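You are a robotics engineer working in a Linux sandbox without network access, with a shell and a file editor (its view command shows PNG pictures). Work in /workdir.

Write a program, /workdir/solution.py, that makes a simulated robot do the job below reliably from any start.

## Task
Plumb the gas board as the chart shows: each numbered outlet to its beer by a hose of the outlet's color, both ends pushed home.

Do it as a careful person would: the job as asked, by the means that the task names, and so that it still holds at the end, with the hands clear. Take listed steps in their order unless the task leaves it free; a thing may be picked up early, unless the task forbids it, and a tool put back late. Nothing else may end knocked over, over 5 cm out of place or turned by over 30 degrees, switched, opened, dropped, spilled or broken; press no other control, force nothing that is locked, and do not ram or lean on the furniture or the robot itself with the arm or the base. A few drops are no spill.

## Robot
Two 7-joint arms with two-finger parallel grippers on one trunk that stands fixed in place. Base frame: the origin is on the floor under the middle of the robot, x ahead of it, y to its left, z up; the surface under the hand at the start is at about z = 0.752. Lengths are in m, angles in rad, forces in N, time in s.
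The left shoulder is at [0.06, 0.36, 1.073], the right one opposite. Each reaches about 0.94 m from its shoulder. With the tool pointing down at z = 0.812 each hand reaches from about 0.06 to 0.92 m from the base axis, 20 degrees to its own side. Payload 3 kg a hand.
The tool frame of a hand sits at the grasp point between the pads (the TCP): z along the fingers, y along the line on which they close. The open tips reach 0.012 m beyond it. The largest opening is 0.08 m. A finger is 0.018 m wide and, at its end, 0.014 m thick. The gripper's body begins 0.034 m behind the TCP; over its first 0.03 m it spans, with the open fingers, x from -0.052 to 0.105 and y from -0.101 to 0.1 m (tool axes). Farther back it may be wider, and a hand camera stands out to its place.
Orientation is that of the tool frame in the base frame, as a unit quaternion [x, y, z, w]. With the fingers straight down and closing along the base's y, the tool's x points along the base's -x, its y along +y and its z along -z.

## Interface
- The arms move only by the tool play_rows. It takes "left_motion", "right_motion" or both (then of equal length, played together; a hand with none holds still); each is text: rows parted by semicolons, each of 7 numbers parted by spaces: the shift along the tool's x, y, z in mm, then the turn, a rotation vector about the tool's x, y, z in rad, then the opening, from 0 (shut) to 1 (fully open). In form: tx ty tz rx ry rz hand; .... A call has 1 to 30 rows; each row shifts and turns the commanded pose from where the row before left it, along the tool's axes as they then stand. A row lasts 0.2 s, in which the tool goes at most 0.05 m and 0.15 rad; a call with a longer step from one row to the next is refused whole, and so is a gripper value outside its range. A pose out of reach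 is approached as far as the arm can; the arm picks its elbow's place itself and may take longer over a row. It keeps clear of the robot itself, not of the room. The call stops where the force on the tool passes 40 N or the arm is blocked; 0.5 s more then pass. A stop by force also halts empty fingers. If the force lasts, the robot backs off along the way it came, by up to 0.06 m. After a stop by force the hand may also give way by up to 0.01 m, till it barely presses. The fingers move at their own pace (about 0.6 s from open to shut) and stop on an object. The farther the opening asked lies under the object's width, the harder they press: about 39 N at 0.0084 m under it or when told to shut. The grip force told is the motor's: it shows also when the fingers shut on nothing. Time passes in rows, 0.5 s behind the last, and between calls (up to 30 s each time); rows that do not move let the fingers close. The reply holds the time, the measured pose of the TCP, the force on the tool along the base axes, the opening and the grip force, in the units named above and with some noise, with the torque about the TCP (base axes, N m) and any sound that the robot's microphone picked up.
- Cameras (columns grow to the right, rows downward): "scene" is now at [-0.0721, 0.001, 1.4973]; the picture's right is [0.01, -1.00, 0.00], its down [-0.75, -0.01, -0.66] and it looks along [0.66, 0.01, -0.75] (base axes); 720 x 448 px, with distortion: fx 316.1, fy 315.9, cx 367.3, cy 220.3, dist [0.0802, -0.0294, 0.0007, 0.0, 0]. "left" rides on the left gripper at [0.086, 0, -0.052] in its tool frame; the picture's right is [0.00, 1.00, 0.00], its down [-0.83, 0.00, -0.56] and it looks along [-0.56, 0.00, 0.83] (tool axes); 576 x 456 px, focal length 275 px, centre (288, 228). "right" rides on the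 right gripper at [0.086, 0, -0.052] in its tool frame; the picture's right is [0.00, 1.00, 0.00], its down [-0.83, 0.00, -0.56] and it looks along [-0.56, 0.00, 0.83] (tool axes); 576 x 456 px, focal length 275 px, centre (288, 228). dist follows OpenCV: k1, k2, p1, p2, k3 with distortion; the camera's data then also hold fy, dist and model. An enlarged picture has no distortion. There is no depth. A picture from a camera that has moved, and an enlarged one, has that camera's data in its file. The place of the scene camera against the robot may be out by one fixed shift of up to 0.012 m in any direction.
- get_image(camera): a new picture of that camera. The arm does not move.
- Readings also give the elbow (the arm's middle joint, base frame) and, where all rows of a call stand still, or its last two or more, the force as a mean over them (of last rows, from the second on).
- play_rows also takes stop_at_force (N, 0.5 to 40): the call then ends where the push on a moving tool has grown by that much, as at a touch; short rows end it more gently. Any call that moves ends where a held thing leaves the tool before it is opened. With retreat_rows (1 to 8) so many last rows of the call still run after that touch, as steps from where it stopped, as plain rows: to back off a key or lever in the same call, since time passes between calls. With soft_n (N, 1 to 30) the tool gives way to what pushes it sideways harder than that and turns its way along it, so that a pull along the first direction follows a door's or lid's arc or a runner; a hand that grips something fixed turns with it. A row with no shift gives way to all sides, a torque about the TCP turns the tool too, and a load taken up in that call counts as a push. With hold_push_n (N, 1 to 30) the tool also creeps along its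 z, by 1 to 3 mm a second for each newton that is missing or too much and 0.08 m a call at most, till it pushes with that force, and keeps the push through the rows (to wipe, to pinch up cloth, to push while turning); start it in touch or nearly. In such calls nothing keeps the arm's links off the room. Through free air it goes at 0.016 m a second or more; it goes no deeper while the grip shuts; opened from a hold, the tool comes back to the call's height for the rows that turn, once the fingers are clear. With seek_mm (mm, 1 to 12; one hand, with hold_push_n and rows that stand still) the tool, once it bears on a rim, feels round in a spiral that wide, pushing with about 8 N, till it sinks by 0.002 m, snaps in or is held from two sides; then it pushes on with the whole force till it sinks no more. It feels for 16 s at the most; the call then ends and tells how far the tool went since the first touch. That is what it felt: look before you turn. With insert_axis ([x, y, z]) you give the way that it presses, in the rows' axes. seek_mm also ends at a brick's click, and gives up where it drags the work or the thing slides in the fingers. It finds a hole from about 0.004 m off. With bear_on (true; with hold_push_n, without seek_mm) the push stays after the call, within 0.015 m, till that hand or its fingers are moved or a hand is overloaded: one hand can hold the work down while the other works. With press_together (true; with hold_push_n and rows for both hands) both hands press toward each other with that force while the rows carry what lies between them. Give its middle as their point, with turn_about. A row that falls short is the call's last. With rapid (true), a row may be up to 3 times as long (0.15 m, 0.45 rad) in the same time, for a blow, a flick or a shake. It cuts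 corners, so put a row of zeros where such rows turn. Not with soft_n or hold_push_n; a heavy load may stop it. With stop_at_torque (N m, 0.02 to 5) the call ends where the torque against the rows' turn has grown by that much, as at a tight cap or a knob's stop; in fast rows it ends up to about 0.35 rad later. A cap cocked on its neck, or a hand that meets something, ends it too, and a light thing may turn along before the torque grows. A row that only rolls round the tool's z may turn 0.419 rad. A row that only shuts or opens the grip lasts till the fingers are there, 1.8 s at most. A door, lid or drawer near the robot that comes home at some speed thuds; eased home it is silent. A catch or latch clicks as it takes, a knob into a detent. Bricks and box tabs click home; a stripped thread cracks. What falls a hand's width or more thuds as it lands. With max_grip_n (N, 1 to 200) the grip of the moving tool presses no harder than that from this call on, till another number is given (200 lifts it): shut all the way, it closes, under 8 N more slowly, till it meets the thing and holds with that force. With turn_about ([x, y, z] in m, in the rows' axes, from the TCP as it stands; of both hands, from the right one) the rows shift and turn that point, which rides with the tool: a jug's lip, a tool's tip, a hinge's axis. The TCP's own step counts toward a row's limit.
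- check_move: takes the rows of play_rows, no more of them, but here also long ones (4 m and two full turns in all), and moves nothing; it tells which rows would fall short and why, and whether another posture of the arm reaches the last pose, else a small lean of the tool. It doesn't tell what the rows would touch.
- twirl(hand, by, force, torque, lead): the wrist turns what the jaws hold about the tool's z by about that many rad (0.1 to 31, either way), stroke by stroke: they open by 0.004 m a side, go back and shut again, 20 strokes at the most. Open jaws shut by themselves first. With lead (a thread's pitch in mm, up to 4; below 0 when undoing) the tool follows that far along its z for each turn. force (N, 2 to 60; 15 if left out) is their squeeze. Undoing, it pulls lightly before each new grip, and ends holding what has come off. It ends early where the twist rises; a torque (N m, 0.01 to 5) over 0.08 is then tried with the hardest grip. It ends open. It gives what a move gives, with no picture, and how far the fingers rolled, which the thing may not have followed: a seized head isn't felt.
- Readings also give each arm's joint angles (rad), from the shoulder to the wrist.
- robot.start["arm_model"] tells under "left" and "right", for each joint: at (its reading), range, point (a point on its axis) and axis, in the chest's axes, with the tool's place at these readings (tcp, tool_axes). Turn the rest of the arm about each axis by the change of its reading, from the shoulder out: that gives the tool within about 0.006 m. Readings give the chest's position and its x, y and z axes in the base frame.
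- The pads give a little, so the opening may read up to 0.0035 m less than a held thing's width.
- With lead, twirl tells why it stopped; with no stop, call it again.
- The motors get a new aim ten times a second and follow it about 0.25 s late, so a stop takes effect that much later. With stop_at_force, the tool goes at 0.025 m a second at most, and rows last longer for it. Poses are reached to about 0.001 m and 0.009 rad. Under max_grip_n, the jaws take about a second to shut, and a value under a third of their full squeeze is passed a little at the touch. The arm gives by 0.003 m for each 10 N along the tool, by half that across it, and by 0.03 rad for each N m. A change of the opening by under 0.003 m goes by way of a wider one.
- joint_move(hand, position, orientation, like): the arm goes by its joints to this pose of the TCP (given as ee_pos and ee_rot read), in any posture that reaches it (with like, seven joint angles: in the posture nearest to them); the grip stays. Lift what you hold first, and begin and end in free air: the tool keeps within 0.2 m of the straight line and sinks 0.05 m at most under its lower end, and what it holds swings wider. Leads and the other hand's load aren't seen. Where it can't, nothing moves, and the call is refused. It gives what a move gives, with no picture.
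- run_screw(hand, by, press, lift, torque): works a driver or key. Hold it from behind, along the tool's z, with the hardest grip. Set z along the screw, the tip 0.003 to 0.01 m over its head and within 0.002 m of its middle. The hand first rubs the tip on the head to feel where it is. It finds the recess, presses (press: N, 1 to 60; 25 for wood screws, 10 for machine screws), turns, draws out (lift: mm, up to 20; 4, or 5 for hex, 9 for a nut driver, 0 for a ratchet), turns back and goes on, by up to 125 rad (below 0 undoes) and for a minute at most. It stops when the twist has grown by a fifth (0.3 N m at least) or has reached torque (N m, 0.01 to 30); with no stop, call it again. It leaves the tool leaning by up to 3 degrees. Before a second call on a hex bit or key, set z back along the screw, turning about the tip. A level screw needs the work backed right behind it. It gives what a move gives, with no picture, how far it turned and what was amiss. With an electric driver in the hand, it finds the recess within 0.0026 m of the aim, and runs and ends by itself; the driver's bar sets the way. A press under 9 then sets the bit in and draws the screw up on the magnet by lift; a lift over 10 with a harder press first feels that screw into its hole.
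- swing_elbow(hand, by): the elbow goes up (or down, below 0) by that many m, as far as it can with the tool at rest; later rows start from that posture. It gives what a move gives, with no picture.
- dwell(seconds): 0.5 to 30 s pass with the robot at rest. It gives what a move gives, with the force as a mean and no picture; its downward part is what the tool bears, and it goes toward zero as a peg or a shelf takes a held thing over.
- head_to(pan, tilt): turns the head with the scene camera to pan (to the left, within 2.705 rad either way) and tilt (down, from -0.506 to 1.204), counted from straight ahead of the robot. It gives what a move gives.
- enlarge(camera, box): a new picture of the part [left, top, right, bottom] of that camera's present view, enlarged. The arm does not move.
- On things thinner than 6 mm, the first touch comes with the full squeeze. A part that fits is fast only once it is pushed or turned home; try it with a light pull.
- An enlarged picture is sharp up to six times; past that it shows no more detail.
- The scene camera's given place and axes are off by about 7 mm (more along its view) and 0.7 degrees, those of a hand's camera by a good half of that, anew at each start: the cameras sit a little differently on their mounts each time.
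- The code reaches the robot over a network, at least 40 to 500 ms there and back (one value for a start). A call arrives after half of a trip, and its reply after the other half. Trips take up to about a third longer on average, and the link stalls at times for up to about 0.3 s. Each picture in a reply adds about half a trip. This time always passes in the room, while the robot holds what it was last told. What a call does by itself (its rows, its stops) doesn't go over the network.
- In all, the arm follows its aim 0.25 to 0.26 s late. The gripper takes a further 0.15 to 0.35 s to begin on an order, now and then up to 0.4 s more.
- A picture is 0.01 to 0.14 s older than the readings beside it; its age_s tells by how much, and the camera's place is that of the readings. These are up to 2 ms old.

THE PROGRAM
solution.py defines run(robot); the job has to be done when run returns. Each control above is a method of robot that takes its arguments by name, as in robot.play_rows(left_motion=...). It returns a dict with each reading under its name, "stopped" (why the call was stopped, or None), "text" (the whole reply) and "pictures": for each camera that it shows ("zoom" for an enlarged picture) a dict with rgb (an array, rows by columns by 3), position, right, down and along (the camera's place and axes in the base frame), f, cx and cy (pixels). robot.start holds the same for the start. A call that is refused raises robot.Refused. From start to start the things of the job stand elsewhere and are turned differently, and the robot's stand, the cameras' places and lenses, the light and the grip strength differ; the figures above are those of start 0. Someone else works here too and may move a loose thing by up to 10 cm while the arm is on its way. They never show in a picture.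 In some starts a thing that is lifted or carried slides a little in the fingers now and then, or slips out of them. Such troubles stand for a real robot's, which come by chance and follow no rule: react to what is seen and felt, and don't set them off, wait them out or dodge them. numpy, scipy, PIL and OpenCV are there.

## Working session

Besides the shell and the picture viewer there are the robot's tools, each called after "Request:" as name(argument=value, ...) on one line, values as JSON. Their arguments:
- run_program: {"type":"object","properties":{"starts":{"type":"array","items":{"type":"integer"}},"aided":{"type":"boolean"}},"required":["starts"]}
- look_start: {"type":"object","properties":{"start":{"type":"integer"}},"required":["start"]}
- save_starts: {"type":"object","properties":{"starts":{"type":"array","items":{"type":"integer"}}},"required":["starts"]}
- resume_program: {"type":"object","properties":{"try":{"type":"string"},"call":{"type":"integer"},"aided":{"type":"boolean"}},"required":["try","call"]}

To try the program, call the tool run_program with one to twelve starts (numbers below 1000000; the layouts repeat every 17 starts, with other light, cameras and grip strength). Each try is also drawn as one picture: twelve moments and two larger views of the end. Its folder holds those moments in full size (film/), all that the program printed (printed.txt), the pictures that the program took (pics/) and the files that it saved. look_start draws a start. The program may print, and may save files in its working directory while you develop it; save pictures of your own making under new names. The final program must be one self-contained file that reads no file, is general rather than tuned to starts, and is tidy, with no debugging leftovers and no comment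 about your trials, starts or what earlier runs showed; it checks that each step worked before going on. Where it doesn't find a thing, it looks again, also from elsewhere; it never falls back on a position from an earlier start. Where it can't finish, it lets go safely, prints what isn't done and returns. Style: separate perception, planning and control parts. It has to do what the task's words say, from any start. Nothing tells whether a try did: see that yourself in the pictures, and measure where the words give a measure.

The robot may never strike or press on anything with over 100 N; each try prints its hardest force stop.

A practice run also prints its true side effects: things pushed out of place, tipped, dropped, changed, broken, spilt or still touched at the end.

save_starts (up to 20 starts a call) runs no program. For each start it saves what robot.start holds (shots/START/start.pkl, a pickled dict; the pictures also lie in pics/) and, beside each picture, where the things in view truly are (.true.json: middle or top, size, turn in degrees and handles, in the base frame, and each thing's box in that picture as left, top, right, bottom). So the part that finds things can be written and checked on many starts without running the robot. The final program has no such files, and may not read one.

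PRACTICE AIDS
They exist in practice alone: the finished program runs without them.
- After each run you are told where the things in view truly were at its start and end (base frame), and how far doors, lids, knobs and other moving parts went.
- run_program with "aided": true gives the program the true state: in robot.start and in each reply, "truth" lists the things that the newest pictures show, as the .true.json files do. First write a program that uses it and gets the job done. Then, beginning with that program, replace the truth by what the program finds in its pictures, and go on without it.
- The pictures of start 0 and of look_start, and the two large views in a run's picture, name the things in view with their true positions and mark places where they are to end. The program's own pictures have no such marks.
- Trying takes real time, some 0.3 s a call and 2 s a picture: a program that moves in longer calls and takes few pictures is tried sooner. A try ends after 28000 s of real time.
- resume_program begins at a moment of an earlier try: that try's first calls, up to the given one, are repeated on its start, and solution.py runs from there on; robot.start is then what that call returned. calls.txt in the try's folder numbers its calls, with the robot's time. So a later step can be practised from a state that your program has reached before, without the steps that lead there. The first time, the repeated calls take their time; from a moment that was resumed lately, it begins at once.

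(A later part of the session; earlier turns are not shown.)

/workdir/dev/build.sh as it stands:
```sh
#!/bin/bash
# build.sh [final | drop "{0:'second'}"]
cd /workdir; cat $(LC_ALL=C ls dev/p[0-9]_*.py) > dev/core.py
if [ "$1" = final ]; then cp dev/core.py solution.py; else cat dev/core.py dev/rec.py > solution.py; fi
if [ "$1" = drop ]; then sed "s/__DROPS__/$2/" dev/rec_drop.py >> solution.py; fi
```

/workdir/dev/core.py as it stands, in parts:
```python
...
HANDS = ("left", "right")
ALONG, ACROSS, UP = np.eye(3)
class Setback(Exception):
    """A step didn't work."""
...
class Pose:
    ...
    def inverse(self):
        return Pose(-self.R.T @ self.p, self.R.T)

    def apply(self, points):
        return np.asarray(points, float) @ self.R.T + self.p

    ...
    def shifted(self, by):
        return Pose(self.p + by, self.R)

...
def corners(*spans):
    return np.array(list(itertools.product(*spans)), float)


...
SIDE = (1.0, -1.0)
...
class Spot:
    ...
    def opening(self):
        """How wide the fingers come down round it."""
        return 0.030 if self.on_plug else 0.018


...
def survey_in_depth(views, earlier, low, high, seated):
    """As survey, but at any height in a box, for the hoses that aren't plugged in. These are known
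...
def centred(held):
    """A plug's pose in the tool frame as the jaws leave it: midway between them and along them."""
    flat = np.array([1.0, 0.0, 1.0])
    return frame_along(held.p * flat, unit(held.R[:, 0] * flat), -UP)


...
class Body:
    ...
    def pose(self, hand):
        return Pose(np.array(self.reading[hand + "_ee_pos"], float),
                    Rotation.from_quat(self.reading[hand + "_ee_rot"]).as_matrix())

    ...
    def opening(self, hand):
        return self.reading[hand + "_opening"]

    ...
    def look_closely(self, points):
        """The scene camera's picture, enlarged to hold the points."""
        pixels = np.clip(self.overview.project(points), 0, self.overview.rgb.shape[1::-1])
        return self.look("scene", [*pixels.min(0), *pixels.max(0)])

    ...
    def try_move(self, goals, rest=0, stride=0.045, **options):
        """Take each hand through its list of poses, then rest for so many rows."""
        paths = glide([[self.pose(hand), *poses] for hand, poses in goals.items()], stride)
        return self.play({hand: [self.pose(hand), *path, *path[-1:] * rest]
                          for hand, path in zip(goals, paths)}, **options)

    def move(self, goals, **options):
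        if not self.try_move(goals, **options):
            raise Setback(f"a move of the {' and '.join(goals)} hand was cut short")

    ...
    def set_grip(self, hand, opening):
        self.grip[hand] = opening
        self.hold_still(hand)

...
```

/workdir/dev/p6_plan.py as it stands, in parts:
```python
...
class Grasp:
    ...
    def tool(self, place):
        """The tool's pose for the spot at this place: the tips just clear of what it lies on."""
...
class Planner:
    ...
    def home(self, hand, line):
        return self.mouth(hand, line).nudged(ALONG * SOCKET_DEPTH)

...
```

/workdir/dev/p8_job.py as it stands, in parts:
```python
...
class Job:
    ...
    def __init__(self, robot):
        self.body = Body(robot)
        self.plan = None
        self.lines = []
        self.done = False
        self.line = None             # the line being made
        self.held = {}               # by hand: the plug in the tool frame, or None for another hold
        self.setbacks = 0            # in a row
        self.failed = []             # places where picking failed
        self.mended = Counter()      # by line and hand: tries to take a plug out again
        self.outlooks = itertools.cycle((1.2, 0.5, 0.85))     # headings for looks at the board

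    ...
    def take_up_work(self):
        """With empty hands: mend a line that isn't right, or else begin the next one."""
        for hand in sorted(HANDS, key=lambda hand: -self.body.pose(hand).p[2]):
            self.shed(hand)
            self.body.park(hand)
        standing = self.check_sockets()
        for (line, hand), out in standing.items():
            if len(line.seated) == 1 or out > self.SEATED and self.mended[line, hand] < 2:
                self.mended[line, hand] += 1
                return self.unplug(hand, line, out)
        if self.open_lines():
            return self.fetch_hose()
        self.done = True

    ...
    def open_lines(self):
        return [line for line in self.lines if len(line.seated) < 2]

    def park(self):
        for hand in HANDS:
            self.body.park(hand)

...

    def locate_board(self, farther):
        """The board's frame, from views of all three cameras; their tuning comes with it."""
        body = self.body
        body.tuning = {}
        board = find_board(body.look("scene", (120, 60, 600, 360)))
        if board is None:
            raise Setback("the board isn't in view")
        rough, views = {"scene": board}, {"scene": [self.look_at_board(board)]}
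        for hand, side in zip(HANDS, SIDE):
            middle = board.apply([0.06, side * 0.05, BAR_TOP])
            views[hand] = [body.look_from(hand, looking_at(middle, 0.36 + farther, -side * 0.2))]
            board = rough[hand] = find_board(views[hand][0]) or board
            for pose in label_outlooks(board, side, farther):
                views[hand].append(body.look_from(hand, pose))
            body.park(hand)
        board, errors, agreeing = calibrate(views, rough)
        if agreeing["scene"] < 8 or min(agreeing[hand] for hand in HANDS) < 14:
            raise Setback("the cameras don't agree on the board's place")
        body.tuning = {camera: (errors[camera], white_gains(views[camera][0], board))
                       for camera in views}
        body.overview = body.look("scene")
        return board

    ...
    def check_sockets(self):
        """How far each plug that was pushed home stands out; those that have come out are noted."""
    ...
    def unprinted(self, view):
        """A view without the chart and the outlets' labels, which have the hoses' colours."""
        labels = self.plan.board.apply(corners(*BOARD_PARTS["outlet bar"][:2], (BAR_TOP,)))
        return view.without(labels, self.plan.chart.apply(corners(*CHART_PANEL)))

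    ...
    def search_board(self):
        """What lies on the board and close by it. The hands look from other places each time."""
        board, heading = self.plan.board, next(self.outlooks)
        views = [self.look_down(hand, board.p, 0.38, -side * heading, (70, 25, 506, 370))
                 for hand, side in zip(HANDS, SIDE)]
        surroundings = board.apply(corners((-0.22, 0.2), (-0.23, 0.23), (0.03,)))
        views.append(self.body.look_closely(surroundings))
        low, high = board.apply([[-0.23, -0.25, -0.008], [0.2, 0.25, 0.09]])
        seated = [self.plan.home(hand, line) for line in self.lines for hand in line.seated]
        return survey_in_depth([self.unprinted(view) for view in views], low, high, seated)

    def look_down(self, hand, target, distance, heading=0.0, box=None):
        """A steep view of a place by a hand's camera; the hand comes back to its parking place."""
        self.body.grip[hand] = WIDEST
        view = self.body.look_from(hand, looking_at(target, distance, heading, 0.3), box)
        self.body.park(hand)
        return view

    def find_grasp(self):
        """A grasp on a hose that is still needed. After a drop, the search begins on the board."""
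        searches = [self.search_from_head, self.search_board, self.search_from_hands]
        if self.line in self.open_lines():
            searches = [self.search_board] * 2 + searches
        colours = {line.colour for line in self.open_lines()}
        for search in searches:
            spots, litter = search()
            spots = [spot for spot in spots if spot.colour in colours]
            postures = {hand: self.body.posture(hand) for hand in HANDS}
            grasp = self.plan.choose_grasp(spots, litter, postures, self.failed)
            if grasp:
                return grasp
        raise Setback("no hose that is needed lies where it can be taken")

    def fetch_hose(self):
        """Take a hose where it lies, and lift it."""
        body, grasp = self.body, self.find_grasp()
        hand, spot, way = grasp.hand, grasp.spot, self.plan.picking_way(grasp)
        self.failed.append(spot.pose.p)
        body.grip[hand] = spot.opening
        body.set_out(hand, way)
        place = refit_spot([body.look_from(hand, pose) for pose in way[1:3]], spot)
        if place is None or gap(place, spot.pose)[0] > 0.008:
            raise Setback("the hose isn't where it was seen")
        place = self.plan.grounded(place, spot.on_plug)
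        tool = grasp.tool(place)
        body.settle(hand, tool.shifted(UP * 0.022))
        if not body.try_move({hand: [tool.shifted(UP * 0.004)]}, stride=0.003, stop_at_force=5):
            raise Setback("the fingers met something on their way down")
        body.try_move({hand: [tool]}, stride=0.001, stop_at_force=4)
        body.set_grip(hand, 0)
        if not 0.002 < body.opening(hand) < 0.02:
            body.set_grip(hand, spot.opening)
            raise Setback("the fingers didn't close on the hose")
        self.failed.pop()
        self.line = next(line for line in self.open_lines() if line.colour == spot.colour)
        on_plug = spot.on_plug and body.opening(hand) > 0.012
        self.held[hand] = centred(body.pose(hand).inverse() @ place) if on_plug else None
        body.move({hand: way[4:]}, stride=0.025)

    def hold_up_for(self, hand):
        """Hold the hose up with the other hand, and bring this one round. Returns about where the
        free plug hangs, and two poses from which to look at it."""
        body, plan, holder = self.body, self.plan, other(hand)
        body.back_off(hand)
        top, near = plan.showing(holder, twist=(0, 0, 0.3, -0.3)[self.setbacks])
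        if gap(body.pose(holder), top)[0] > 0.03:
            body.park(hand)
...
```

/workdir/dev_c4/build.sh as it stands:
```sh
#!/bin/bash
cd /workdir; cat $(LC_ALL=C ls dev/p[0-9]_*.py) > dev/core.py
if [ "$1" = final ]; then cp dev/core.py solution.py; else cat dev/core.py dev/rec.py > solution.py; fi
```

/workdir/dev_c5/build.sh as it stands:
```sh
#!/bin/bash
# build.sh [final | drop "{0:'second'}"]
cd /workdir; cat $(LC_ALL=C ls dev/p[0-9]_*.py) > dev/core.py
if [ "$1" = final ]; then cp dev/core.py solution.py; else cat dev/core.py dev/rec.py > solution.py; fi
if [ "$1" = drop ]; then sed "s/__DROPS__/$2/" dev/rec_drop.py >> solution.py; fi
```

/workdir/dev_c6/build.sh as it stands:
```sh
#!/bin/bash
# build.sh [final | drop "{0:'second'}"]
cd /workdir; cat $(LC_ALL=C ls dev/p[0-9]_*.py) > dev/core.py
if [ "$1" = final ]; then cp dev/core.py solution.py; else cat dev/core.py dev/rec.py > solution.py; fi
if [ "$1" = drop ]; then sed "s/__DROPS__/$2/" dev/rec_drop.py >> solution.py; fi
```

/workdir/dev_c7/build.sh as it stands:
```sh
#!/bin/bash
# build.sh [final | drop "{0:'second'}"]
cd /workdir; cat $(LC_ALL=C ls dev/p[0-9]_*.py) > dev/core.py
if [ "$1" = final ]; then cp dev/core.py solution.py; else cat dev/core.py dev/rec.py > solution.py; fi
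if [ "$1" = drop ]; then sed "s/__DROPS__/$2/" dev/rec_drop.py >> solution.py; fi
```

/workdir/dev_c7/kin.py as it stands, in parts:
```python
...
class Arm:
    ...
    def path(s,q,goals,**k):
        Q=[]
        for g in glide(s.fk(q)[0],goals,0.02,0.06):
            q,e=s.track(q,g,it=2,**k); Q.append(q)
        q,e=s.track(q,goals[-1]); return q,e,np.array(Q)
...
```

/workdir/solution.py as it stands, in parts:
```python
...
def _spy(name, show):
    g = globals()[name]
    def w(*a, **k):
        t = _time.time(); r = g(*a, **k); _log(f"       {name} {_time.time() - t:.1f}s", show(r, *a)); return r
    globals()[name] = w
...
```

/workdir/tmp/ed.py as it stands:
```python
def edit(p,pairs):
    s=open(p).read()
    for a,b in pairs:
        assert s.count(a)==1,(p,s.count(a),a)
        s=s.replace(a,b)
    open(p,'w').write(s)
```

View /workdir/tmp/m.png

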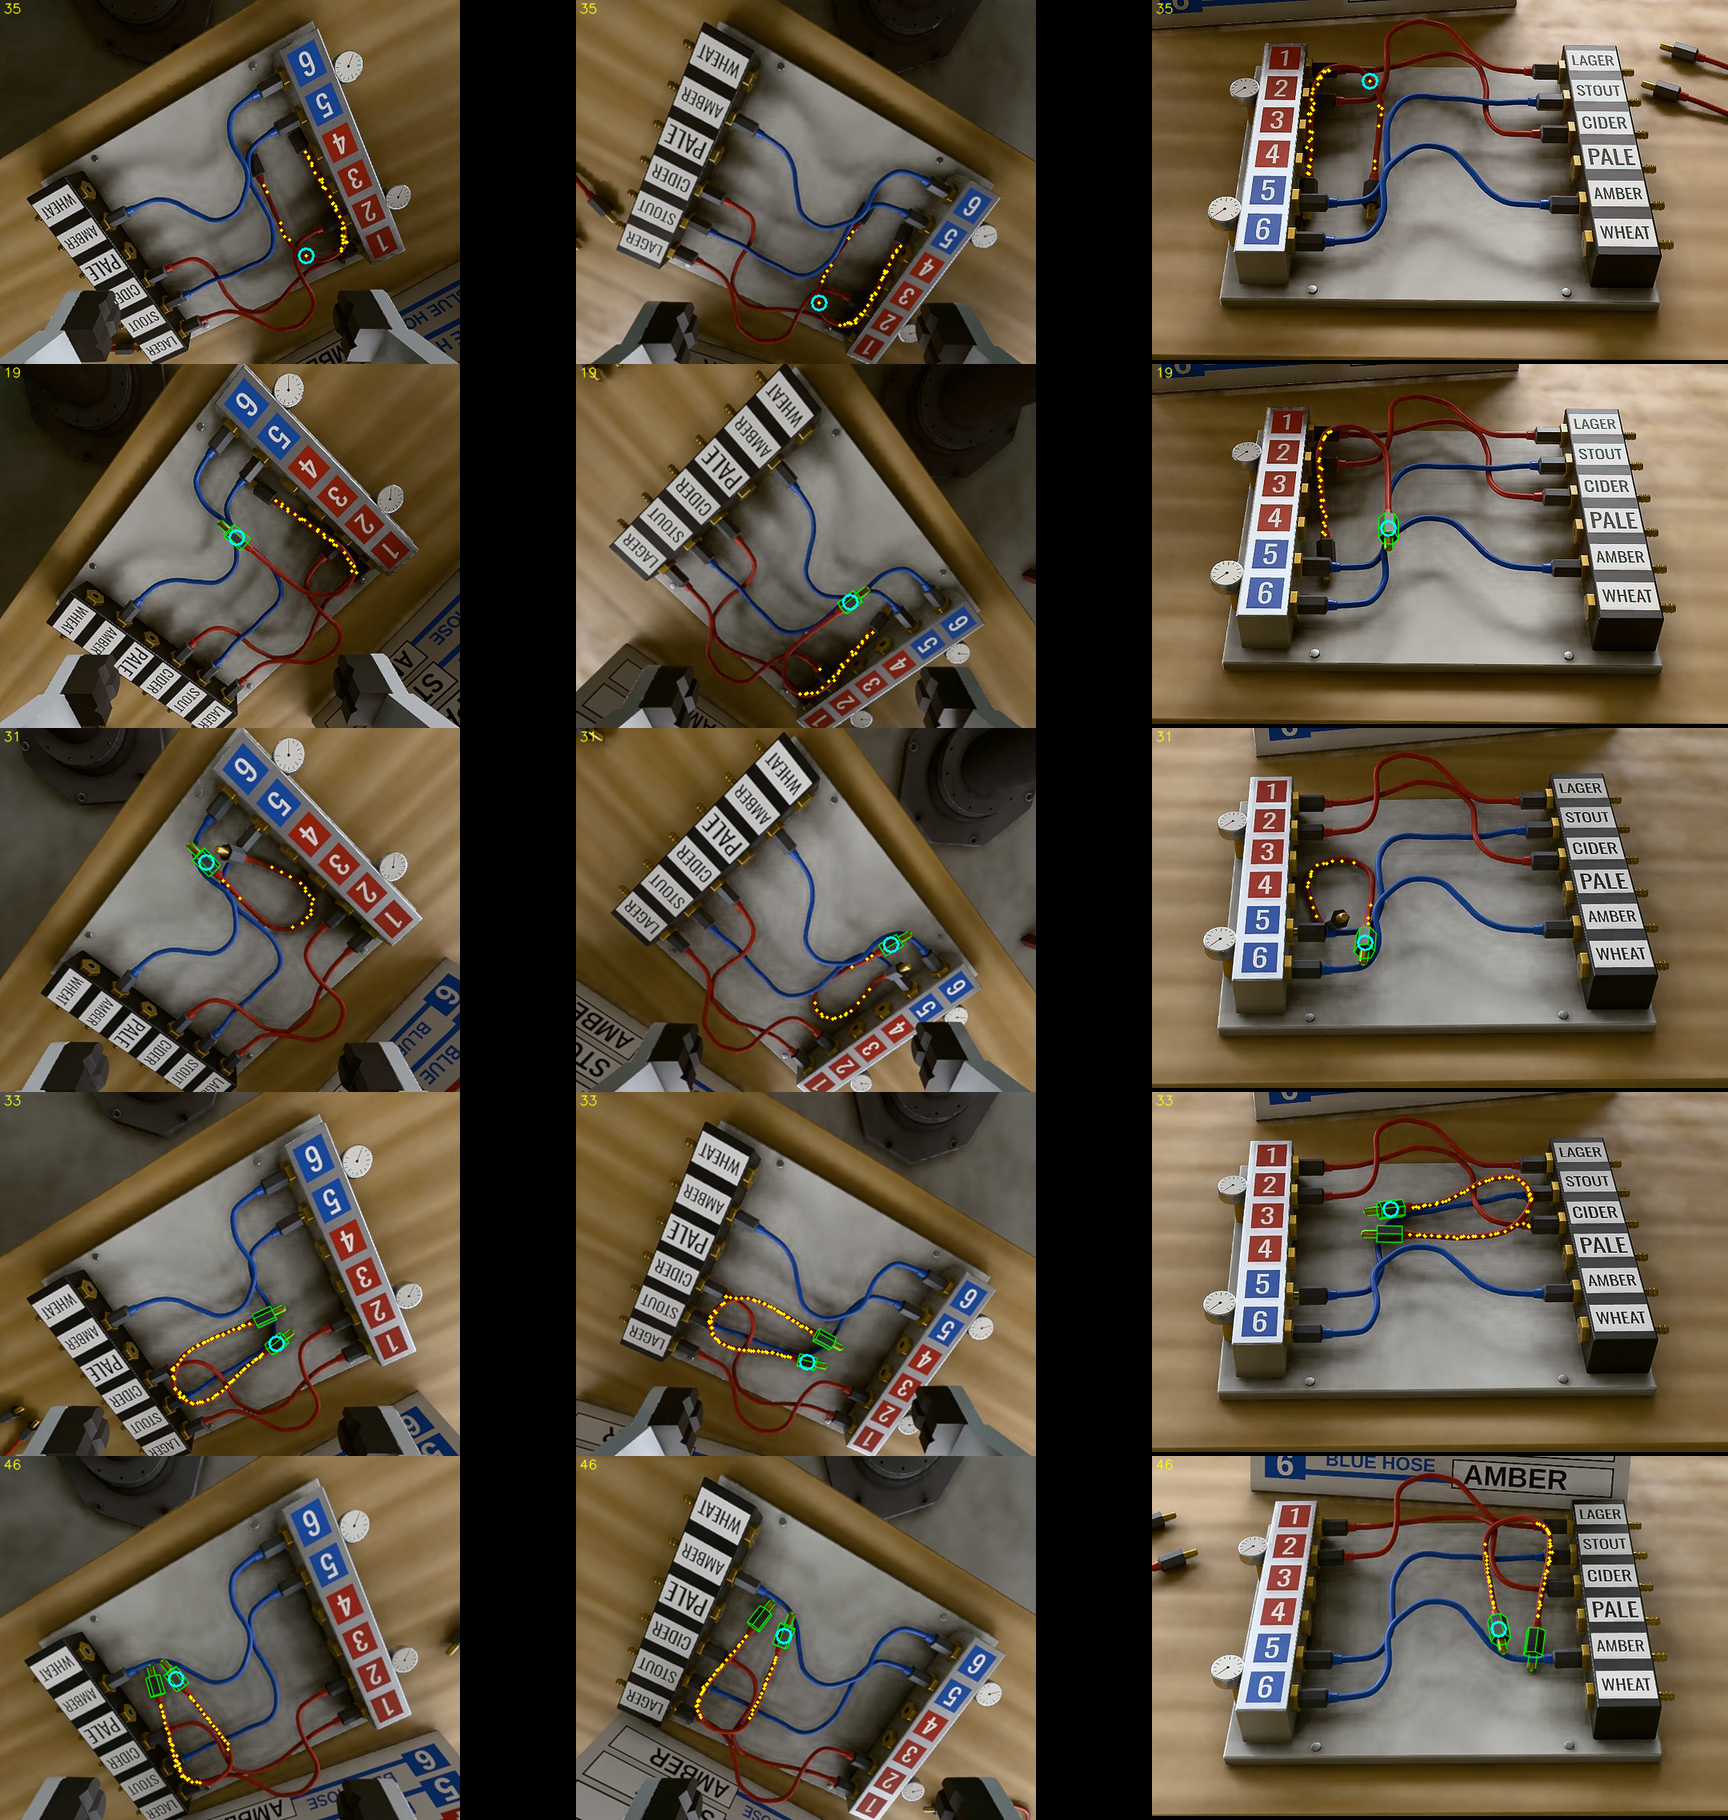

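```bash
cd /workdir; python3 - <<'E'
import sys; sys.path.insert(0,'tmp')
from ed import edit
edit('dev/p8_job.py',[
('''        self.failed = []             # places where picking failed
''','''        self.failed = []             # places where picking failed
        self.tidy_view = None        # of the board, from when no hose was astray
'''),
('''            self.body.park(hand)
        standing = self.check_sockets()
''','''            self.body.park(hand)
        if not self.hose_astray():
            self.tidy_view = self.look_round_board()
        standing = self.check_sockets()
'''),
('''    def park(self):
''','''    def hose_astray(self):
        """Whether the hose that was taken last didn't get plugged in."""
        return self.line in self.open_lines()

    def park(self):
'''),
('''    def locate_board(self, farther):
''','''    def look_round_board(self):
        surroundings = self.plan.board.apply(corners((-0.24, 0.21), (-0.23, 0.23), (0, 0.06)))
        return self.unprinted(self.body.look_closely(surroundings))

    def locate_board(self, farther):
'''),
('''        views = [self.look_down(hand, board.p, 0.38, -side * heading, (70, 25, 506, 370))
                 for hand, side in zip(HANDS, SIDE)]
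        surroundings = board.apply(corners((-0.22, 0.2), (-0.23, 0.23), (0.03,)))
        views.append(self.body.look_closely(surroundings))
        low, high = board.apply([[-0.23, -0.25, -0.008], [0.2, 0.25, 0.09]])
        seated = [self.plan.home(hand, line) for line in self.lines for hand in line.seated]
        return survey_in_depth([self.unprinted(view) for view in views], low, high, seated)
''','''        views = [self.look_down(hand, board.p, 0.38, -side * heading, (70, 25, 506, 370))
                 for hand, side in zip(HANDS, SIDE)]
        views = [*map(self.unprinted, views), self.look_round_board()]
        low, high = board.apply([[-0.23, -0.22, -0.008], [0.2, 0.22, 0.09]])
        seated = [self.plan.home(hand, line) for line in self.lines for hand in line.seated]
        return survey_in_depth(views, self.tidy_view, low, high, seated)
'''),
('''        searches = [self.search_from_head, self.search_board, self.search_from_hands]
        if self.line in self.open_lines():
            searches = [self.search_board] * 2 + searches
        colours = {line.colour for line in self.open_lines()}
        for search in searches:
''','''        needed = {line.colour for line in self.open_lines()}
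        searches = [(search, needed) for search in
                    (self.search_from_head, self.search_board, self.search_from_hands)]
        if self.hose_astray() and self.setbacks < 6:
            searches = [(self.search_board, {self.line.colour})] * 2 + searches
        for search, colours in searches:
'''),
('''        self.failed.pop()
        self.line = next(line for line in self.open_lines() if line.colour == spot.colour)
        on_plug = spot.on_plug and body.opening(hand) > 0.012
        self.held[hand] = centred(body.pose(hand).inverse() @ place) if on_plug else None
        body.move({hand: way[4:]}, stride=0.025)
''','''        on_plug = spot.on_plug and body.opening(hand) > 0.012
        hold = centred(body.pose(hand).inverse() @ place) if on_plug else None
        guard = {"stop_at_force": 12} if self.hose_astray() else {}      # it may be entangled
        if not body.try_move({hand: way[4:]}, stride=0.025, **guard):
            body.try_move({hand: [tool.shifted(UP * 0.02)]}, stride=0.025)
            body.set_grip(hand, spot.opening)
            raise Setback("the hose didn't come up")
        self.failed.pop()
        self.line = next(line for line in self.open_lines() if line.colour == spot.colour)
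        self.held[hand] = hold
''')])
E
bash dev/build.sh drop "{1:'around',2:'show',3:'under',4:'around',5:'around'}"; python3 tmp/lint.py
```

```text
unused globals ['run']
unused methods []
unused attrs set()
```

Request:
run_program(starts=[68,80,49,90], aided=true)

```text
start 68: the program ran to its end; ended at 1094 s after 643 calls; force stops 0; side effects: none; picture: runs/022_start68/film.png
truly, at the start (base frame, m): red gas hose middle [0.488, 0.344, 0.744]; red hose plug middle [0.469, 0.25, 0.748], turned -170.0 degrees; red hose plug middle [0.536, 0.261, 0.748], turned -171.0 degrees; red gas hose middle [0.619, -0.427, 0.744]; red hose plug middle [0.587, -0.337, 0.748], turned -1.0 degrees; red hose plug middle [0.655, -0.339, 0.748], turned -1.0 degrees; red gas hose middle [0.736, 0.317, 0.744]; red hose plug middle [0.721, 0.223, 0.748], turned -169.0 degrees; red hose plug middle [0.787, 0.236, 0.748], turned -169.0 degrees; red gas hose middle [0.721, -0.366, 0.744]; red hose plug middle [0.73, -0.271, 0.748], turned -26.0 degrees; red hose plug middle [0.791, -0.301, 0.748], turned -26.0 degrees; blue gas hose middle [0.64, 0.359, 0.744]; blue hose plug middle [0.593, 0.276, 0.748], turned 171.0 degrees; blue hose plug middle [0.66, 0.266, 0.748], turned 171.0 degrees; blue gas hose middle [0.462, -0.396, 0.744]
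truly, at the end (base frame, m): red gas hose middle [0.707, -0.044, 0.776]; red hose plug middle [0.72, 0.086, 0.782], turned 0.0 degrees; red hose plug middle [0.632, -0.145, 0.782], turned 179.0 degrees; red gas hose middle [0.7, -0.029, 0.804]; red hose plug middle [0.676, 0.086, 0.782], turned 1.0 degrees; red hose plug middle [0.72, -0.145, 0.782], turned 0.0 degrees; red gas hose middle [0.588, -0.045, 0.788]; red hose plug middle [0.632, 0.086, 0.782], turned 0.0 degrees; red hose plug middle [0.5, -0.145, 0.782], turned 179.0 degrees; red gas hose middle [0.626, -0.03, 0.784]; red hose plug middle [0.588, -0.145, 0.782], turned 180.0 degrees; red hose plug middle [0.588, 0.086, 0.782], turned 0.0 degrees; blue gas hose middle [0.559, -0.021, 0.788]; blue hose plug middle [0.5, 0.086, 0.782], turned 0.0 degrees; blue hose plug middle [0.544, -0.145, 0.782], turned 180.0 degrees; blue gas hose middle [0.621, -0.02, 0.78]
The hose slipped out of the right hand.
The hose slipped out of the left hand.
Setback: no plug is seen to hang still from the hose
The hose slipped out of the right hand.
Setback: forced
The hose slipped out of the left hand.
The hose slipped out of the left hand.
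The hose slipped out of the right hand.
The hose slipped out of the right hand.
All lines are plumbed as the chart shows.

start 80: the program ran to its end; ended at 1247 s after 660 calls; force stops 0; side effects: none; picture: runs/022_start80/film.png
truly, at the start (base frame, m): red gas hose middle [0.47, 0.306, 0.744]; red hose plug middle [0.451, 0.212, 0.748], turned -170.0 degrees; red hose plug middle [0.518, 0.224, 0.748], turned -170.0 degrees; red gas hose middle [0.609, -0.373, 0.744]; red hose plug middle [0.583, -0.28, 0.748], turned -5.0 degrees; red hose plug middle [0.651, -0.287, 0.748], turned -5.0 degrees; red gas hose middle [0.722, 0.358, 0.744]; red hose plug middle [0.688, 0.269, 0.748], turned 180.0 degrees; red hose plug middle [0.756, 0.269, 0.748], turned 180.0 degrees; red gas hose middle [0.793, -0.344, 0.744]; red hose plug middle [0.733, -0.27, 0.748], turned 18.0 degrees; red hose plug middle [0.797, -0.249, 0.748], turned 18.0 degrees; blue gas hose middle [0.582, 0.317, 0.744]; blue hose plug middle [0.563, 0.223, 0.748], turned -170.0 degrees; blue hose plug middle [0.63, 0.234, 0.748], turned -171.0 degrees; blue gas hose middle [0.47, -0.367, 0.744]
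truly, at the end (base frame, m): red gas hose middle [0.707, -0.045, 0.776]; red hose plug middle [0.72, 0.086, 0.782], turned 1.0 degrees; red hose plug middle [0.632, -0.145, 0.782], turned 179.0 degrees; red gas hose middle [0.694, -0.03, 0.804]; red hose plug middle [0.676, 0.086, 0.782], turned 0.0 degrees; red hose plug middle [0.72, -0.145, 0.782], turned 0.0 degrees; red gas hose middle [0.563, -0.028, 0.804]; red hose plug middle [0.5, -0.145, 0.782], turned 179.0 degrees; red hose plug middle [0.632, 0.086, 0.782], turned 180.0 degrees; red gas hose middle [0.622, -0.03, 0.801]; red hose plug middle [0.588, -0.145, 0.782], turned 180.0 degrees; red hose plug middle [0.588, 0.085, 0.783], turned 1.0 degrees; blue gas hose middle [0.553, -0.022, 0.8]; blue hose plug middle [0.544, -0.145, 0.782], turned 0.0 degrees; blue hose plug middle [0.5, 0.086, 0.782], turned -179.0 degrees; blue gas hose middle [0.619, -0.025, 0.794]
The hose slipped out of the right hand.
The hose slipped out of the left hand.
Setback: no plug is seen to hang still from the hose
The hose slipped out of the right hand.
Setback: forced
The hose slipped out of the left hand.
The hose slipped out of the left hand.
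The hose slipped out of the right hand.
The hose slipped out of the right hand.
The hose slipped out of the left hand.
All lines are plumbed as the chart shows.

start 49: the program ran to its end; ended at 1283 s after 687 calls; force stops 0; side effects: none; picture: runs/022_start49/film.png
truly, at the start (base frame, m): red gas hose middle [0.521, 0.354, 0.744]; red hose plug middle [0.466, 0.276, 0.748], turned 166.0 degrees; red hose plug middle [0.532, 0.259, 0.748], turned 165.0 degrees; red gas hose middle [0.635, -0.344, 0.744]; red hose plug middle [0.582, -0.264, 0.748], turned 13.0 degrees; red hose plug middle [0.648, -0.249, 0.748], turned 13.0 degrees; red gas hose middle [0.694, 0.396, 0.744]; red hose plug middle [0.709, 0.302, 0.748], turned -150.0 degrees; red hose plug middle [0.768, 0.336, 0.748], turned -150.0 degrees; red gas hose middle [0.738, -0.344, 0.744]; red hose plug middle [0.696, -0.258, 0.748], turned 5.0 degrees; red hose plug middle [0.764, -0.252, 0.748], turned 5.0 degrees; blue gas hose middle [0.603, 0.371, 0.744]; blue hose plug middle [0.572, 0.281, 0.748], turned -178.0 degrees; blue hose plug middle [0.64, 0.283, 0.748], turned -178.0 degrees; blue gas hose middle [0.488, -0.317, 0.744]
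truly, at the end (base frame, m): red gas hose middle [0.682, 0.015, 0.806]; red hose plug middle [0.633, -0.093, 0.782], turned 179.0 degrees; red hose plug middle [0.72, 0.134, 0.782], turned 179.0 degrees; red gas hose middle [0.627, 0.02, 0.779]; red hose plug middle [0.588, -0.095, 0.782], turned 180.0 degrees; red hose plug middle [0.588, 0.136, 0.782], turned 0.0 degrees; red gas hose middle [0.587, 0.005, 0.781]; red hose plug middle [0.632, 0.136, 0.782], turned 0.0 degrees; red hose plug middle [0.5, -0.095, 0.782], turned 180.0 degrees; red gas hose middle [0.733, 0.03, 0.795]; red hose plug middle [0.72, -0.095, 0.782], turned 179.0 degrees; red hose plug middle [0.676, 0.136, 0.782], turned 0.0 degrees; blue gas hose middle [0.559, 0.03, 0.781]; blue hose plug middle [0.5, 0.136, 0.782], turned 0.0 degrees; blue hose plug middle [0.544, -0.095, 0.781], turned 179.0 degrees; blue gas hose middle [0.631, 0.036, 0.774]
The hose slipped out of the left hand.
The hose slipped out of the right hand.
Setback: no plug is seen to hang still from the hose
The hose slipped out of the right hand.
Setback: forced
The hose slipped out of the right hand.
The hose slipped out of the left hand.
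The hose slipped out of the right hand.
The hose slipped out of the left hand.
The hose slipped out of the right hand.
All lines are plumbed as the chart shows.

start 90: the program ran to its end; ended at 1143 s after 648 calls; force stops 0; side effects: none; picture: runs/022_start90/film.png
truly, at the start (base frame, m): red gas hose middle [0.58, 0.414, 0.744]; red hose plug middle [0.517, 0.343, 0.748], turned 159.0 degrees; red hose plug middle [0.58, 0.319, 0.748], turned 159.0 degrees; red gas hose middle [0.678, -0.339, 0.744]; red hose plug middle [0.628, -0.257, 0.748], turned 10.0 degrees; red hose plug middle [0.695, -0.245, 0.748], turned 10.0 degrees; red gas hose middle [0.811, 0.407, 0.744]; red hose plug middle [0.766, 0.323, 0.748], turned 172.0 degrees; red hose plug middle [0.833, 0.314, 0.748], turned 172.0 degrees; red gas hose middle [0.858, -0.316, 0.744]; red hose plug middle [0.777, -0.264, 0.748], turned 37.0 degrees; red hose plug middle [0.832, -0.224, 0.748], turned 37.0 degrees; blue gas hose middle [0.716, 0.392, 0.744]; blue hose plug middle [0.651, 0.322, 0.748], turned 158.0 degrees; blue hose plug middle [0.714, 0.297, 0.748], turned 158.0 degrees; blue gas hose middle [0.551, -0.372, 0.744]
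truly, at the end (base frame, m): red gas hose middle [0.73, 0.018, 0.803]; red hose plug middle [0.77, 0.136, 0.782], turned -1.0 degrees; red hose plug middle [0.682, -0.095, 0.782], turned 0.0 degrees; red gas hose middle [0.783, 0.031, 0.791]; red hose plug middle [0.77, -0.095, 0.782], turned 180.0 degrees; red hose plug middle [0.726, 0.135, 0.782], turned 0.0 degrees; red gas hose middle [0.636, 0.005, 0.78]; red hose plug middle [0.55, -0.095, 0.782], turned 0.0 degrees; red hose plug middle [0.682, 0.136, 0.782], turned -180.0 degrees; red gas hose middle [0.638, 0.02, 0.806]; red hose plug middle [0.638, -0.095, 0.782], turned -180.0 degrees; red hose plug middle [0.638, 0.136, 0.782], turned -180.0 degrees; blue gas hose middle [0.61, 0.029, 0.783]; blue hose plug middle [0.55, 0.136, 0.782], turned 1.0 degrees; blue hose plug middle [0.594, -0.095, 0.782], turned 180.0 degrees; blue gas hose middle [0.682, 0.036, 0.776]
Setback: the hanging plug has moved
The hose slipped out of the left hand.
The hose slipped out of the right hand.
Setback: no plug is seen to hang still from the hose
The hose slipped out of the right hand.
Setback: forced
The hose slipped out of the left hand.
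The hose slipped out of the left hand.
The hose slipped out of the right hand.
The hose slipped out of the right hand.
The hose slipped out of the left hand.
All lines are plumbed as the chart shows.
```

```bash
cd /workdir; grep -E "##|standing_out|check_sockets|refit_spot|fetch_hose.*STOP|seek_plugs" runs/022_start49/log.txt | sed -E 's/q\[[^]]*\]//g; s/ +/ /g; s/array//g; s/make_lines\///' | awk '/standing_out/{printf "%s ", $3; next} {print}' | cut -c1-220; cat runs/022_start49/*.json 2>/dev/null | head -5; ls runs/022_start49
```

```text
 31 take_up_work/check_sockets/look_at_board/look_closely/look picture 15 scene
 refit_spot 0.3s (True, (([-0.0003, 0.0003, -0.0003]), ([0.1626, 0.9865, 0.0193]), 'err [-112.6 41.3 -0.5] tilt 91/90'))
 seek_plugs 2.7s ('blue', [(0.97, ([ 0.621, -0.006, 0.997]), ([-0.46, 0.16, -0.87]))])
 91 take_up_work/check_sockets/look_at_board/look_closely/look picture 29 scene
0.5 2.0  refit_spot 0.3s (True, (([-0.0006, -0.0007, 0.0014]), ([-0.2515, -0.9679, -0.0008]), 'err [-0.4 -0.7 1.2] tilt 90/90'))
 seek_plugs 2.7s ('red', [(0.77, ([0.617, 0.006, 1. ]), ([-0.46, -0.14, -0.88]))])
## FORCED DROP left
## The hose slipped out of the left hand.
## The hose slipped out of the right hand.
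 130 take_up_work/check_sockets/look_at_board/look_closely/look picture 39 scene
8.5  131 [237.7] take_up_work/check_sockets/look_down/look_from/move | l [0.549 0.132 0.917] F[0.5 1. 0.6] op 79.5 80.1 
 132 take_up_work/check_sockets/look_down/look_from/look picture 40 left
 133 [239.6] take_up_work/check_sockets/look_down/park/rise | l [0.546 0.134 1.031] F[-0.2 0.3 -0.9] op 79.5 80.1 
 134 [241.9] take_up_work/check_sockets/look_down/park/swing | l [0.359 0.55 1.05 ] F[ 0.1 -0.3 0.1] op 79.5 80.1 
9.5 2.5  158 take_up_work/check_sockets/look_at_board/look_closely/look picture 43 scene
0.5 2.0  refit_spot 0.3s (True, (([-0.0007, -0.0008, -0.0002]), ([ 0.0065, -0.9997, 0.0228]), 'err [ 0.4 -1. -0.4] tilt 91/90'))
 seek_plugs 2.7s ('blue', [(0.87, ([0.616, 0.004, 0.999]), ([-0.46, -0.17, -0.87]))])
 223 take_up_work/check_sockets/look_at_board/look_closely/look picture 57 scene
0.0 2.0 0.5 2.0  refit_spot 0.3s (True, (([ 0.0001, 0.0005, -0. ]), ([-0.2332, 0.9723, 0.0179]), 'err [-0.7 -0.4 -0.2] tilt 91/90'))
## FORCED DROP right
## Setback: no plug is seen to hang still from the hose
## The hose slipped out of the right hand.
 254 take_up_work/check_sockets/look_at_board/look_closely/look picture 65 scene
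0.0 2.5 0.5 2.5  seek_plugs 3.8s ('red', [(0.84, ([ 0.44 , -0.005, 0.753]), ([-0.83, -0.56, -0.03])), (0.78, ([ 0.568, -0.045, 0.784]), ([-0.87, 0.49, -0.04])), (0.78, ([0.416, 0.019, 0.748]), ([-0.67, -0.74, -0. ])), (0
 seek_plugs 4.2s ('blue', [])
 refit_spot 0.0s (False, (([ 0.0003, -0.0004, 0.0007]), ([0.6627, 0.7421, 0.1004]), 'err [35.6 39.5 5.2] tilt 96/87'))
 269 [490.9] take_up_work/fetch_hose | l [0.445 0.051 0.766] F[-0.3 -0.3 -0.3] op 18.6 79.7 STOP stopped in row 8 (left hand): the force on the tool changed by as much as was asked; the commanded p
 seek_plugs 3.1s ('red', [(0.76, ([0.54 , 0.066, 0.986]), ([ 0.52, 0.09, -0.85]))])
 seek_plugs 1.7s ('red', [(0.83, ([ 0.608, -0.106, 1.009]), ([-0.52, -0.05, -0.85]))])
 344 take_up_work/check_sockets/look_at_board/look_closely/look picture 84 scene
0.0 2.5 0.0 2.5 0.5 2.5  refit_spot 0.2s (True, (([ 0.0011, 0.0004, -0.0002]), ([-0.0885, 0.9961, -0.0001]), 'err [-0.1 0.2 -0.4] tilt 90/90'))
 seek_plugs 0.7s ('red', [(0.86, ([ 0.617, -0.006, 0.992]), ([-0.46, 0.15, -0.88]))])
## FORCED DROP left
## FORCED DROP right
## Setback: forced
## The hose slipped out of the right hand.
 seek_plugs 2.6s ('red', [(0.83, ([0.604, 0.01 , 0.991]), ([-0.48, -0.02, -0.88]))])
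 436 take_up_work/check_sockets/look_at_board/look_closely/look picture 102 scene
0.0 2.0 0.5 2.5 0.0 3.0 0.5 2.5  refit_spot 0.3s (True, (([ 0.0006, -0.0006, 0.0003]), ([ 0.5074, -0.8617, 0.0033]), 'err [ 0.5 -0.8 0.1] tilt 90/90'))
 seek_plugs 2.4s ('red', [(0.82, ([0.618, 0.007, 1. ]), ([-0.47, -0.13, -0.87]))])
## FORCED DROP left
## The hose slipped out of the left hand.
## The hose slipped out of the right hand.
 474 take_up_work/check_sockets/look_at_board/look_closely/look picture 112 scene
0.0 2.0 0.5 2.5 0.5 3.0 0.5 2.5  seek_plugs 6.5s ('red', [(0.93, ([0.588, 0.007, 0.783]), ([ 0.61, -0.78, 0.14])), (0.86, ([0.662, 0.03 , 0.768]), ([-0.53, 0.85, 0.04])), (0.79, ([0.654, 0.082, 0.763]), ([ 0.82, -0.53, -
 seek_plugs 3.9s ('blue', [])
 refit_spot 0.0s (False, (([ 0. , -0.0002, 0.0005]), ([-0.7732, 0.5526, 0.3111]), 'err [-43.2 27.3 14.1] tilt 108/77'))
 seek_plugs 2.3s ('red', [(0.89, ([0.588, 0.06 , 1.004]), ([-0.44, 0.16, -0.88]))])
 seek_plugs 1.2s ('red', [(0.93, ([ 0.619, -0.007, 0.997]), ([-0.47, 0.13, -0.87]))])
 566 take_up_work/check_sockets/look_at_board/look_closely/look picture 131 scene
0.0 2.0 0.5 2.0 0.5 2.5 0.5 3.0 0.5 2.5  seek_plugs 6.9s ('red', [(0.68, ([0.661, 0.03 , 0.771]), ([-0.52, 0.85, 0.06]))])
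 seek_plugs 4.3s ('blue', [])
 refit_spot 0.3s (True, (([ 0.0013, 0.0001, -0.0016]), ([-0.5438, 0.8368, 0.0641]), 'err [ 1.4 -0.9 -0.5] tilt 94/93'))
 seek_plugs 2.4s ('red', [(0.73, ([ 0.64 , -0.016, 0.986]), ([-0.35, -0.42, -0.84]))])
## FORCED DROP left
## The hose slipped out of the left hand.
## The hose slipped out of the right hand.
 611 take_up_work/check_sockets/look_at_board/look_closely/look picture 144 scene
2.0 4.0 -2.0 2.5 0.5 2.5 0.5 2.5 0.5 2.5  seek_plugs 5.8s ('red', [(0.77, ([0.585, 0.033, 0.771]), ([-0.68, -0.63, -0.36])), (0.75, ([0.611, 0.001, 0.776]), ([-0.83, -0.53, -0.17]))])
 seek_plugs 4.4s ('blue', [])
 refit_spot 0.2s (True, (([-0.001 , -0.0005, 0.0006]), ([-0.6777, -0.6364, -0.3684]), 'err [-0. -0.5 0.6] tilt 68/66'))
 seek_plugs 2.8s ('red', [(0.74, ([0.63 , 0.006, 0.986]), ([-0.38, -0.3 , -0.87]))])
 686 take_up_work/check_sockets/look_at_board/look_closely/look picture 159 scene
2.0 4.0 0.5 2.5 0.5 2.5 0.5 2.5 0.5 2.5 0.5 2.5 ## All lines are plumbed as the chart shows.
D.pkl
calls.txt
film
film.png
log.txt
pics
printed.txt
solution.py
```

```bash
cd /workdir; for d in runs/01[1-9]*; do if ! grep -q FORCED $d/log.txt 2>/dev/null; then grep -H "Setback" $d/printed.txt | sort | uniq -c; fi; done; grep -n -B12 -A3 "hanging plug has moved" runs/022_start90/log.txt | sed -E 's/q\[[^]]*\]//g; s/ +/ /g; s/array//g; s/make_lines\///' | cut -c1-200
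```

```text
     11 runs/011_start37/printed.txt:Setback: a move of the left and right hand was cut short
      1 runs/011_start37/printed.txt:Setback: a move of the left hand was cut short
      1 runs/011_start39/printed.txt:Setback: no plug is seen to hang still from the hose
      1 runs/011_start39/printed.txt:Setback: the fingers didn't close on the hose
      1 runs/011_start39/printed.txt:Setback: the hanging plug has moved
      1 runs/011_start40/printed.txt:Setback: the fingers met something on their way down
      1 runs/011_start43/printed.txt:Setback: the hanging plug has moved
      3 runs/011_start44/printed.txt:Setback: the hanging plug wasn't taken well
      1 runs/011_start45/printed.txt:Setback: no plug is seen to hang still from the hose
      4 runs/011_start47/printed.txt:Setback: the plug didn't latch
      4 runs/014_start48/printed.txt:Setback: the cameras don't agree on the board's place
      1 runs/015_start48/printed.txt:Setback: the hanging plug wasn't taken well
      2 runs/015_start56/printed.txt:Setback: the second plug has slid in the fingers
      1 runs/015_start57/printed.txt:Setback: a move of the left and right hand was cut short
      1 runs/016_start562213/printed.txt:Setback: a move of the left and right hand was cut short
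      1 runs/016_start61116/printed.txt:Setback: a move of the left and right hand was cut short
      1 runs/016_start682854/printed.txt:Setback: the plug has slid in the fingers
      1 runs/016_start76254/printed.txt:Setback: a move of the left and right hand was cut short
      1 runs/016_start861468/printed.txt:Setback: the hanging plug has moved
      1 runs/019_start562213/printed.txt:Setback: no plug is seen to hang still from the hose
136- 118 take_free_plug/hold_up_for/_mh2/measure_hold/look picture 34 left
137- held_plug 0.5s (([1.2, 0. , 8.3]), 8.5, 'was', ([0.5, 0. , 7.6]), 'err [-0.6 -1. -0.8] tilt 93/92')
138- 119 [190.0] take_free_plug/hold_up_for/set_out/move | l [0.556 0.06 1.187] F[-0.5 0. -0.7] op 16.6 27.5 
139- 120 [193.5] take_free_plug/hold_up_for/set_out/swing | r [ 0.6 -0.2 1.057] F[-0.5 -0.3 -0.7] op 16.6 27.5 
140- 121 [195.9] take_free_plug/look_from/move | r [ 0.556 -0.1 0.997] F[-0.3 -0.1 0.2] op 16.6 60.6 
141- 122 take_free_plug/look_from/look picture 35 right
142- 123 [197.6] take_free_plug/look_from/move | r [ 0.645 -0.1 0.994] F[ 0.1 -0.2 -0.1] op 16.6 60.6 
143- 124 take_free_plug/look_from/look picture 36 right
144- seek_plugs 2.6s ('red', [(0.81, ([0.623, 0.006, 0.996]), ([-0.49, -0.11, -0.86]))])
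145- hanging_plug 2.6s (0.81, ([ 0.0232, -0.0542, -0.0007]), ([-0.4911, -0.1137, -0.8636]), 'err [-0.1 1.6 1. ] tilt 30/31')
146- 125 [202.5] take_free_plug/move | r [ 0.626 -0.039 1.004] F[ 0.1 -0.8 -1.3] op 16.1 40.4 
147- 126 take_free_plug/look picture 37 right
148:## Setback: the hanging plug has moved
149- 127 [204.1] feel_holds/wait op 16.1 40.4 
150- 128 [205.7] take_free_plug/hold_up_for/back_off/step | r [ 0.633 -0.158 1.015] F[ 0.8 0.5 -0.7] op 16.1 40.4 
151- 129 take_free_plug/hold_up_for/_mh2/measure_hold/look picture 38 left
```

```bash
cd /workdir; bash dev/build.sh final; diff <(cat $(LC_ALL=C ls dev_c7/p[0-9]_*.py)) solution.py | grep -v '^<' | cut -c1-130; wc -l solution.py; awk 'length>100' solution.py | wc -l
```

```text
678c678
---
>     """The points in a box at which all views show hose of this colour; 8000 at the most."""
682c682,689
---
>     cells = cells[np.min(shown, 0) > 0.25]
>     return cells[::len(cells) // 8000 + 1]
> 
> 
> def all_round(rises):
>     """Frames' axes whose x points every way, within this range of angles above the level."""
>     return np.array([turn(UP * heading) @ turn(-ACROSS * rise) for rise in np.arange(*rises, 0.22)
>                      for heading in np.arange(0, 2 * np.pi, 0.22 / np.cos(rise))])
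698c705
---
>     boots, axes = hose_cells(views, colour, low, high), all_round(rises)
701,703d707
746a751,755
> def reach_to_end(pose, plugs):
>     """About how far a place on a hose is from its nearer end; half its length if none is seen."""
>     return min([0.15] + [gap(pose, plug.pose)[0] for plug in plugs])
> 
> 
781,782c790
---
>                 spots += [Spot(pose, colour, False, len(ends) == 2, reach_to_end(pose, ends))
787,791c795,803
---
> def tube_gauge(views, colour, near):
>     """A function that tells, view by view, how deep points seem to lie in hose of this colour:
>     0 outside it, and 1 in the middle of a tube that is as far off as the given point."""
>     depths = []
>     for view in views:
>         hose = (hose_colours(view.rgb)[colour] > 0.4).astype(np.uint8)
>         radius = TUBE_RADIUS * view.f / view.pose.local(near)[2]
>         depths.append(np.minimum(cv2.distanceTransform(hose, cv2.DIST_L2, 3) / radius, 1.3))
>     return lambda points: np.array([view.sample(points, each) for view, each in zip(views, depths)])
796c808
---
>     gauge = tube_gauge(views, plug.colour, plug.pose.p)
801,802c813
---
>         inside = gauge(pose.p + ways[:, None] * step * np.array([[0.5], [1], [1.5]])).mean((0, 2))
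811,812c822,838
---
> def new_stretches(views, earlier, colour, cells):
>     """Poses along the hose that runs through these cells where an earlier view shows none."""
>     gauge, old = (tube_gauge(each, colour, cells.mean(0)) for each in (views, [earlier]))
>     new = old(cells[:, None] + 0.005 * corners(*[(-1, 0, 1)] * 3)).max((0, 2)) == 0
>     axes, poses = all_round((0, 0.7)), []
>     scores = new[:, None] * np.mean([gauge(cells[:, None] + x * axes[:, :, 0]).min(0)
>                                      for x in np.linspace(-0.014, 0.014, 7)], 0)
>     while scores.max() > 0.5:
>         n, k = np.unravel_index(scores.argmax(), scores.shape)
>         poses.append(Pose(cells[n], axes[k]))
>         scores[np.linalg.norm(cells - cells[n], axis=1) < 0.009] = 0
>     return poses
> 
> 
> def survey_in_depth(views, earlier, low, high, seated):
>     """As survey, but at any height in a box, for the hoses that aren't plugged in. These are known
>     by a plug that isn't at one of the seated poses, or by not being there in an earlier view."""
815,816c841,846
---
>         cells = hose_cells(views, colour, low, high)
>         if not len(cells):
>             continue
>         litter.append(cells[tube_gauge(views, colour, cells.mean(0))(cells[None]).min(0)[0] > 0.3])
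>         plugs = seek_plugs(views, colour, low, high, (-0.9, 0.7), [pose.p for pose in seated])
>         for plug in plugs:
819a850,851
>         spots += [Spot(pose, colour, False, False, reach_to_end(pose, plugs))
>                   for pose in new_stretches(views, earlier, colour, cells)]
825,826c857
---
>     gauge, x = tube_gauge(views, colour, start.p), np.linspace(-0.01, 0.01, 5)
831,832c862
---
>         return gauge(points).mean((0, 2)) - (up[:, 0] / 0.03) ** 2
1006a1037,1041
> def on_the_pads(held):
>     """Whether a plug is fit for pushing, and not so deep in the jaws that it may slide out."""
>     return fit_for_pushing(held) and held.p[2] > -0.004
> 
> 
1045c1080
---
>         """How far whatever else lies there is from the fingers' footprints; below 0 inside them."""
1048,1049c1083
---
>         beside = np.maximum(x - FINGER_HALF_WIDTH, y - spot.opening / 2 - FINGER_THICKNESS)
1067c1101
---
>             if tried > 2 or not (spot.on_plug or room > -0.007 and spot.from_end > 0.045):
1103a1138,1141
>     def shedding(self, hand):
>         """The tool's pose over the board, tipped past the plumb line."""
>         return tool_down(self.board.apply([-0.04, 0, 0.2]), heading_of(self.approach(hand)), 0.3)
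> 
1379a1418
>         self.tidy_view = None        # of the board, from when no hose was astray
1425c1464,1468
---
>         for hand in sorted(HANDS, key=lambda hand: -self.body.pose(hand).p[2]):
>             self.shed(hand)
>             self.body.park(hand)
>         if not self.hose_astray():
>             self.tidy_view = self.look_round_board()
1434a1478,1483
>     def shed(self, hand):
>         """A hand that points sideways may have caught a falling hose: tip it over the board."""
>         if self.body.pose(hand).R[2, 2] > -0.5:
>             self.body.grip[hand] = WIDEST
>             self.body.try_move({hand: [self.plan.shedding(hand)]}, rest=5)
> 
1437a1487,1490
>     def hose_astray(self):
>         """Whether the hose that was taken last didn't get plugged in."""
>         return self.line in self.open_lines()
> 
1472a1526,1529
>     def look_round_board(self):
>         surroundings = self.plan.board.apply(corners((-0.24, 0.21), (-0.23, 0.23), (0, 0.06)))
>         return self.unprinted(self.body.look_closely(surroundings))
> 
1571,1573c1628,1629
---
>         views = [*map(self.unprinted, views), self.look_round_board()]
>         low, high = board.apply([[-0.23, -0.22, -0.008], [0.2, 0.22, 0.09]])
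1575c1631
---
>         return survey_in_depth(views, self.tidy_view, low, high, seated)
1586,1590c1642,1647
---
>         needed = {line.colour for line in self.open_lines()}
>         searches = [(search, needed) for search in
>                     (self.search_from_head, self.search_board, self.search_from_hands)]
>         if self.hose_astray() and self.setbacks < 6:
>             searches = [(self.search_board, {self.line.colour})] * 2 + searches
>         for search, colours in searches:
1618a1676,1682
>         on_plug = spot.on_plug and body.opening(hand) > 0.012
>         hold = centred(body.pose(hand).inverse() @ place) if on_plug else None
>         guard = {"stop_at_force": 12} if self.hose_astray() else {}      # it may be entangled
>         if not body.try_move({hand: way[4:]}, stride=0.025, **guard):
>             body.try_move({hand: [tool.shifted(UP * 0.02)]}, stride=0.025)
>             body.set_grip(hand, spot.opening)
>             raise Setback("the hose didn't come up")
1621,1623c1685
---
>         self.held[hand] = hold
1673c1735
---
>         taken = body.opening(hand) > 0.011 and on_the_pads(self.held[hand])
1690a1753
>         self.check_holds()
1778,1785c1841,1851
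---
>         for _ in range(3):
>             try:
>                 self.feel_holds()
>                 if len(self.held) == 2:
>                     self.let_end_hang("left")
>                 for hand in list(self.held):
>                     self.lay_down(hand)
>                 self.park()
>                 break
>             except Setback as setback:
>                 print("The hands didn't get clear:", setback)
1861 solution.py
0
```

```bash
cd /workdir; bash dev/build.sh drop "{1:'show',2:'around',3:'lift',4:'around',5:'show'}"; cat >> solution.py <<'E'
_sp = seek_plugs
def seek_plugs(views, colour, low, high, rises, known=()):
    return [] if rises[1] > 0 else _sp(views, colour, low, high, rises, known)
_spy("new_stretches", lambda r, v, e, c, cells: (c, len(r)))
E
python3 -c "import solution"
```

```text
(no output)
```

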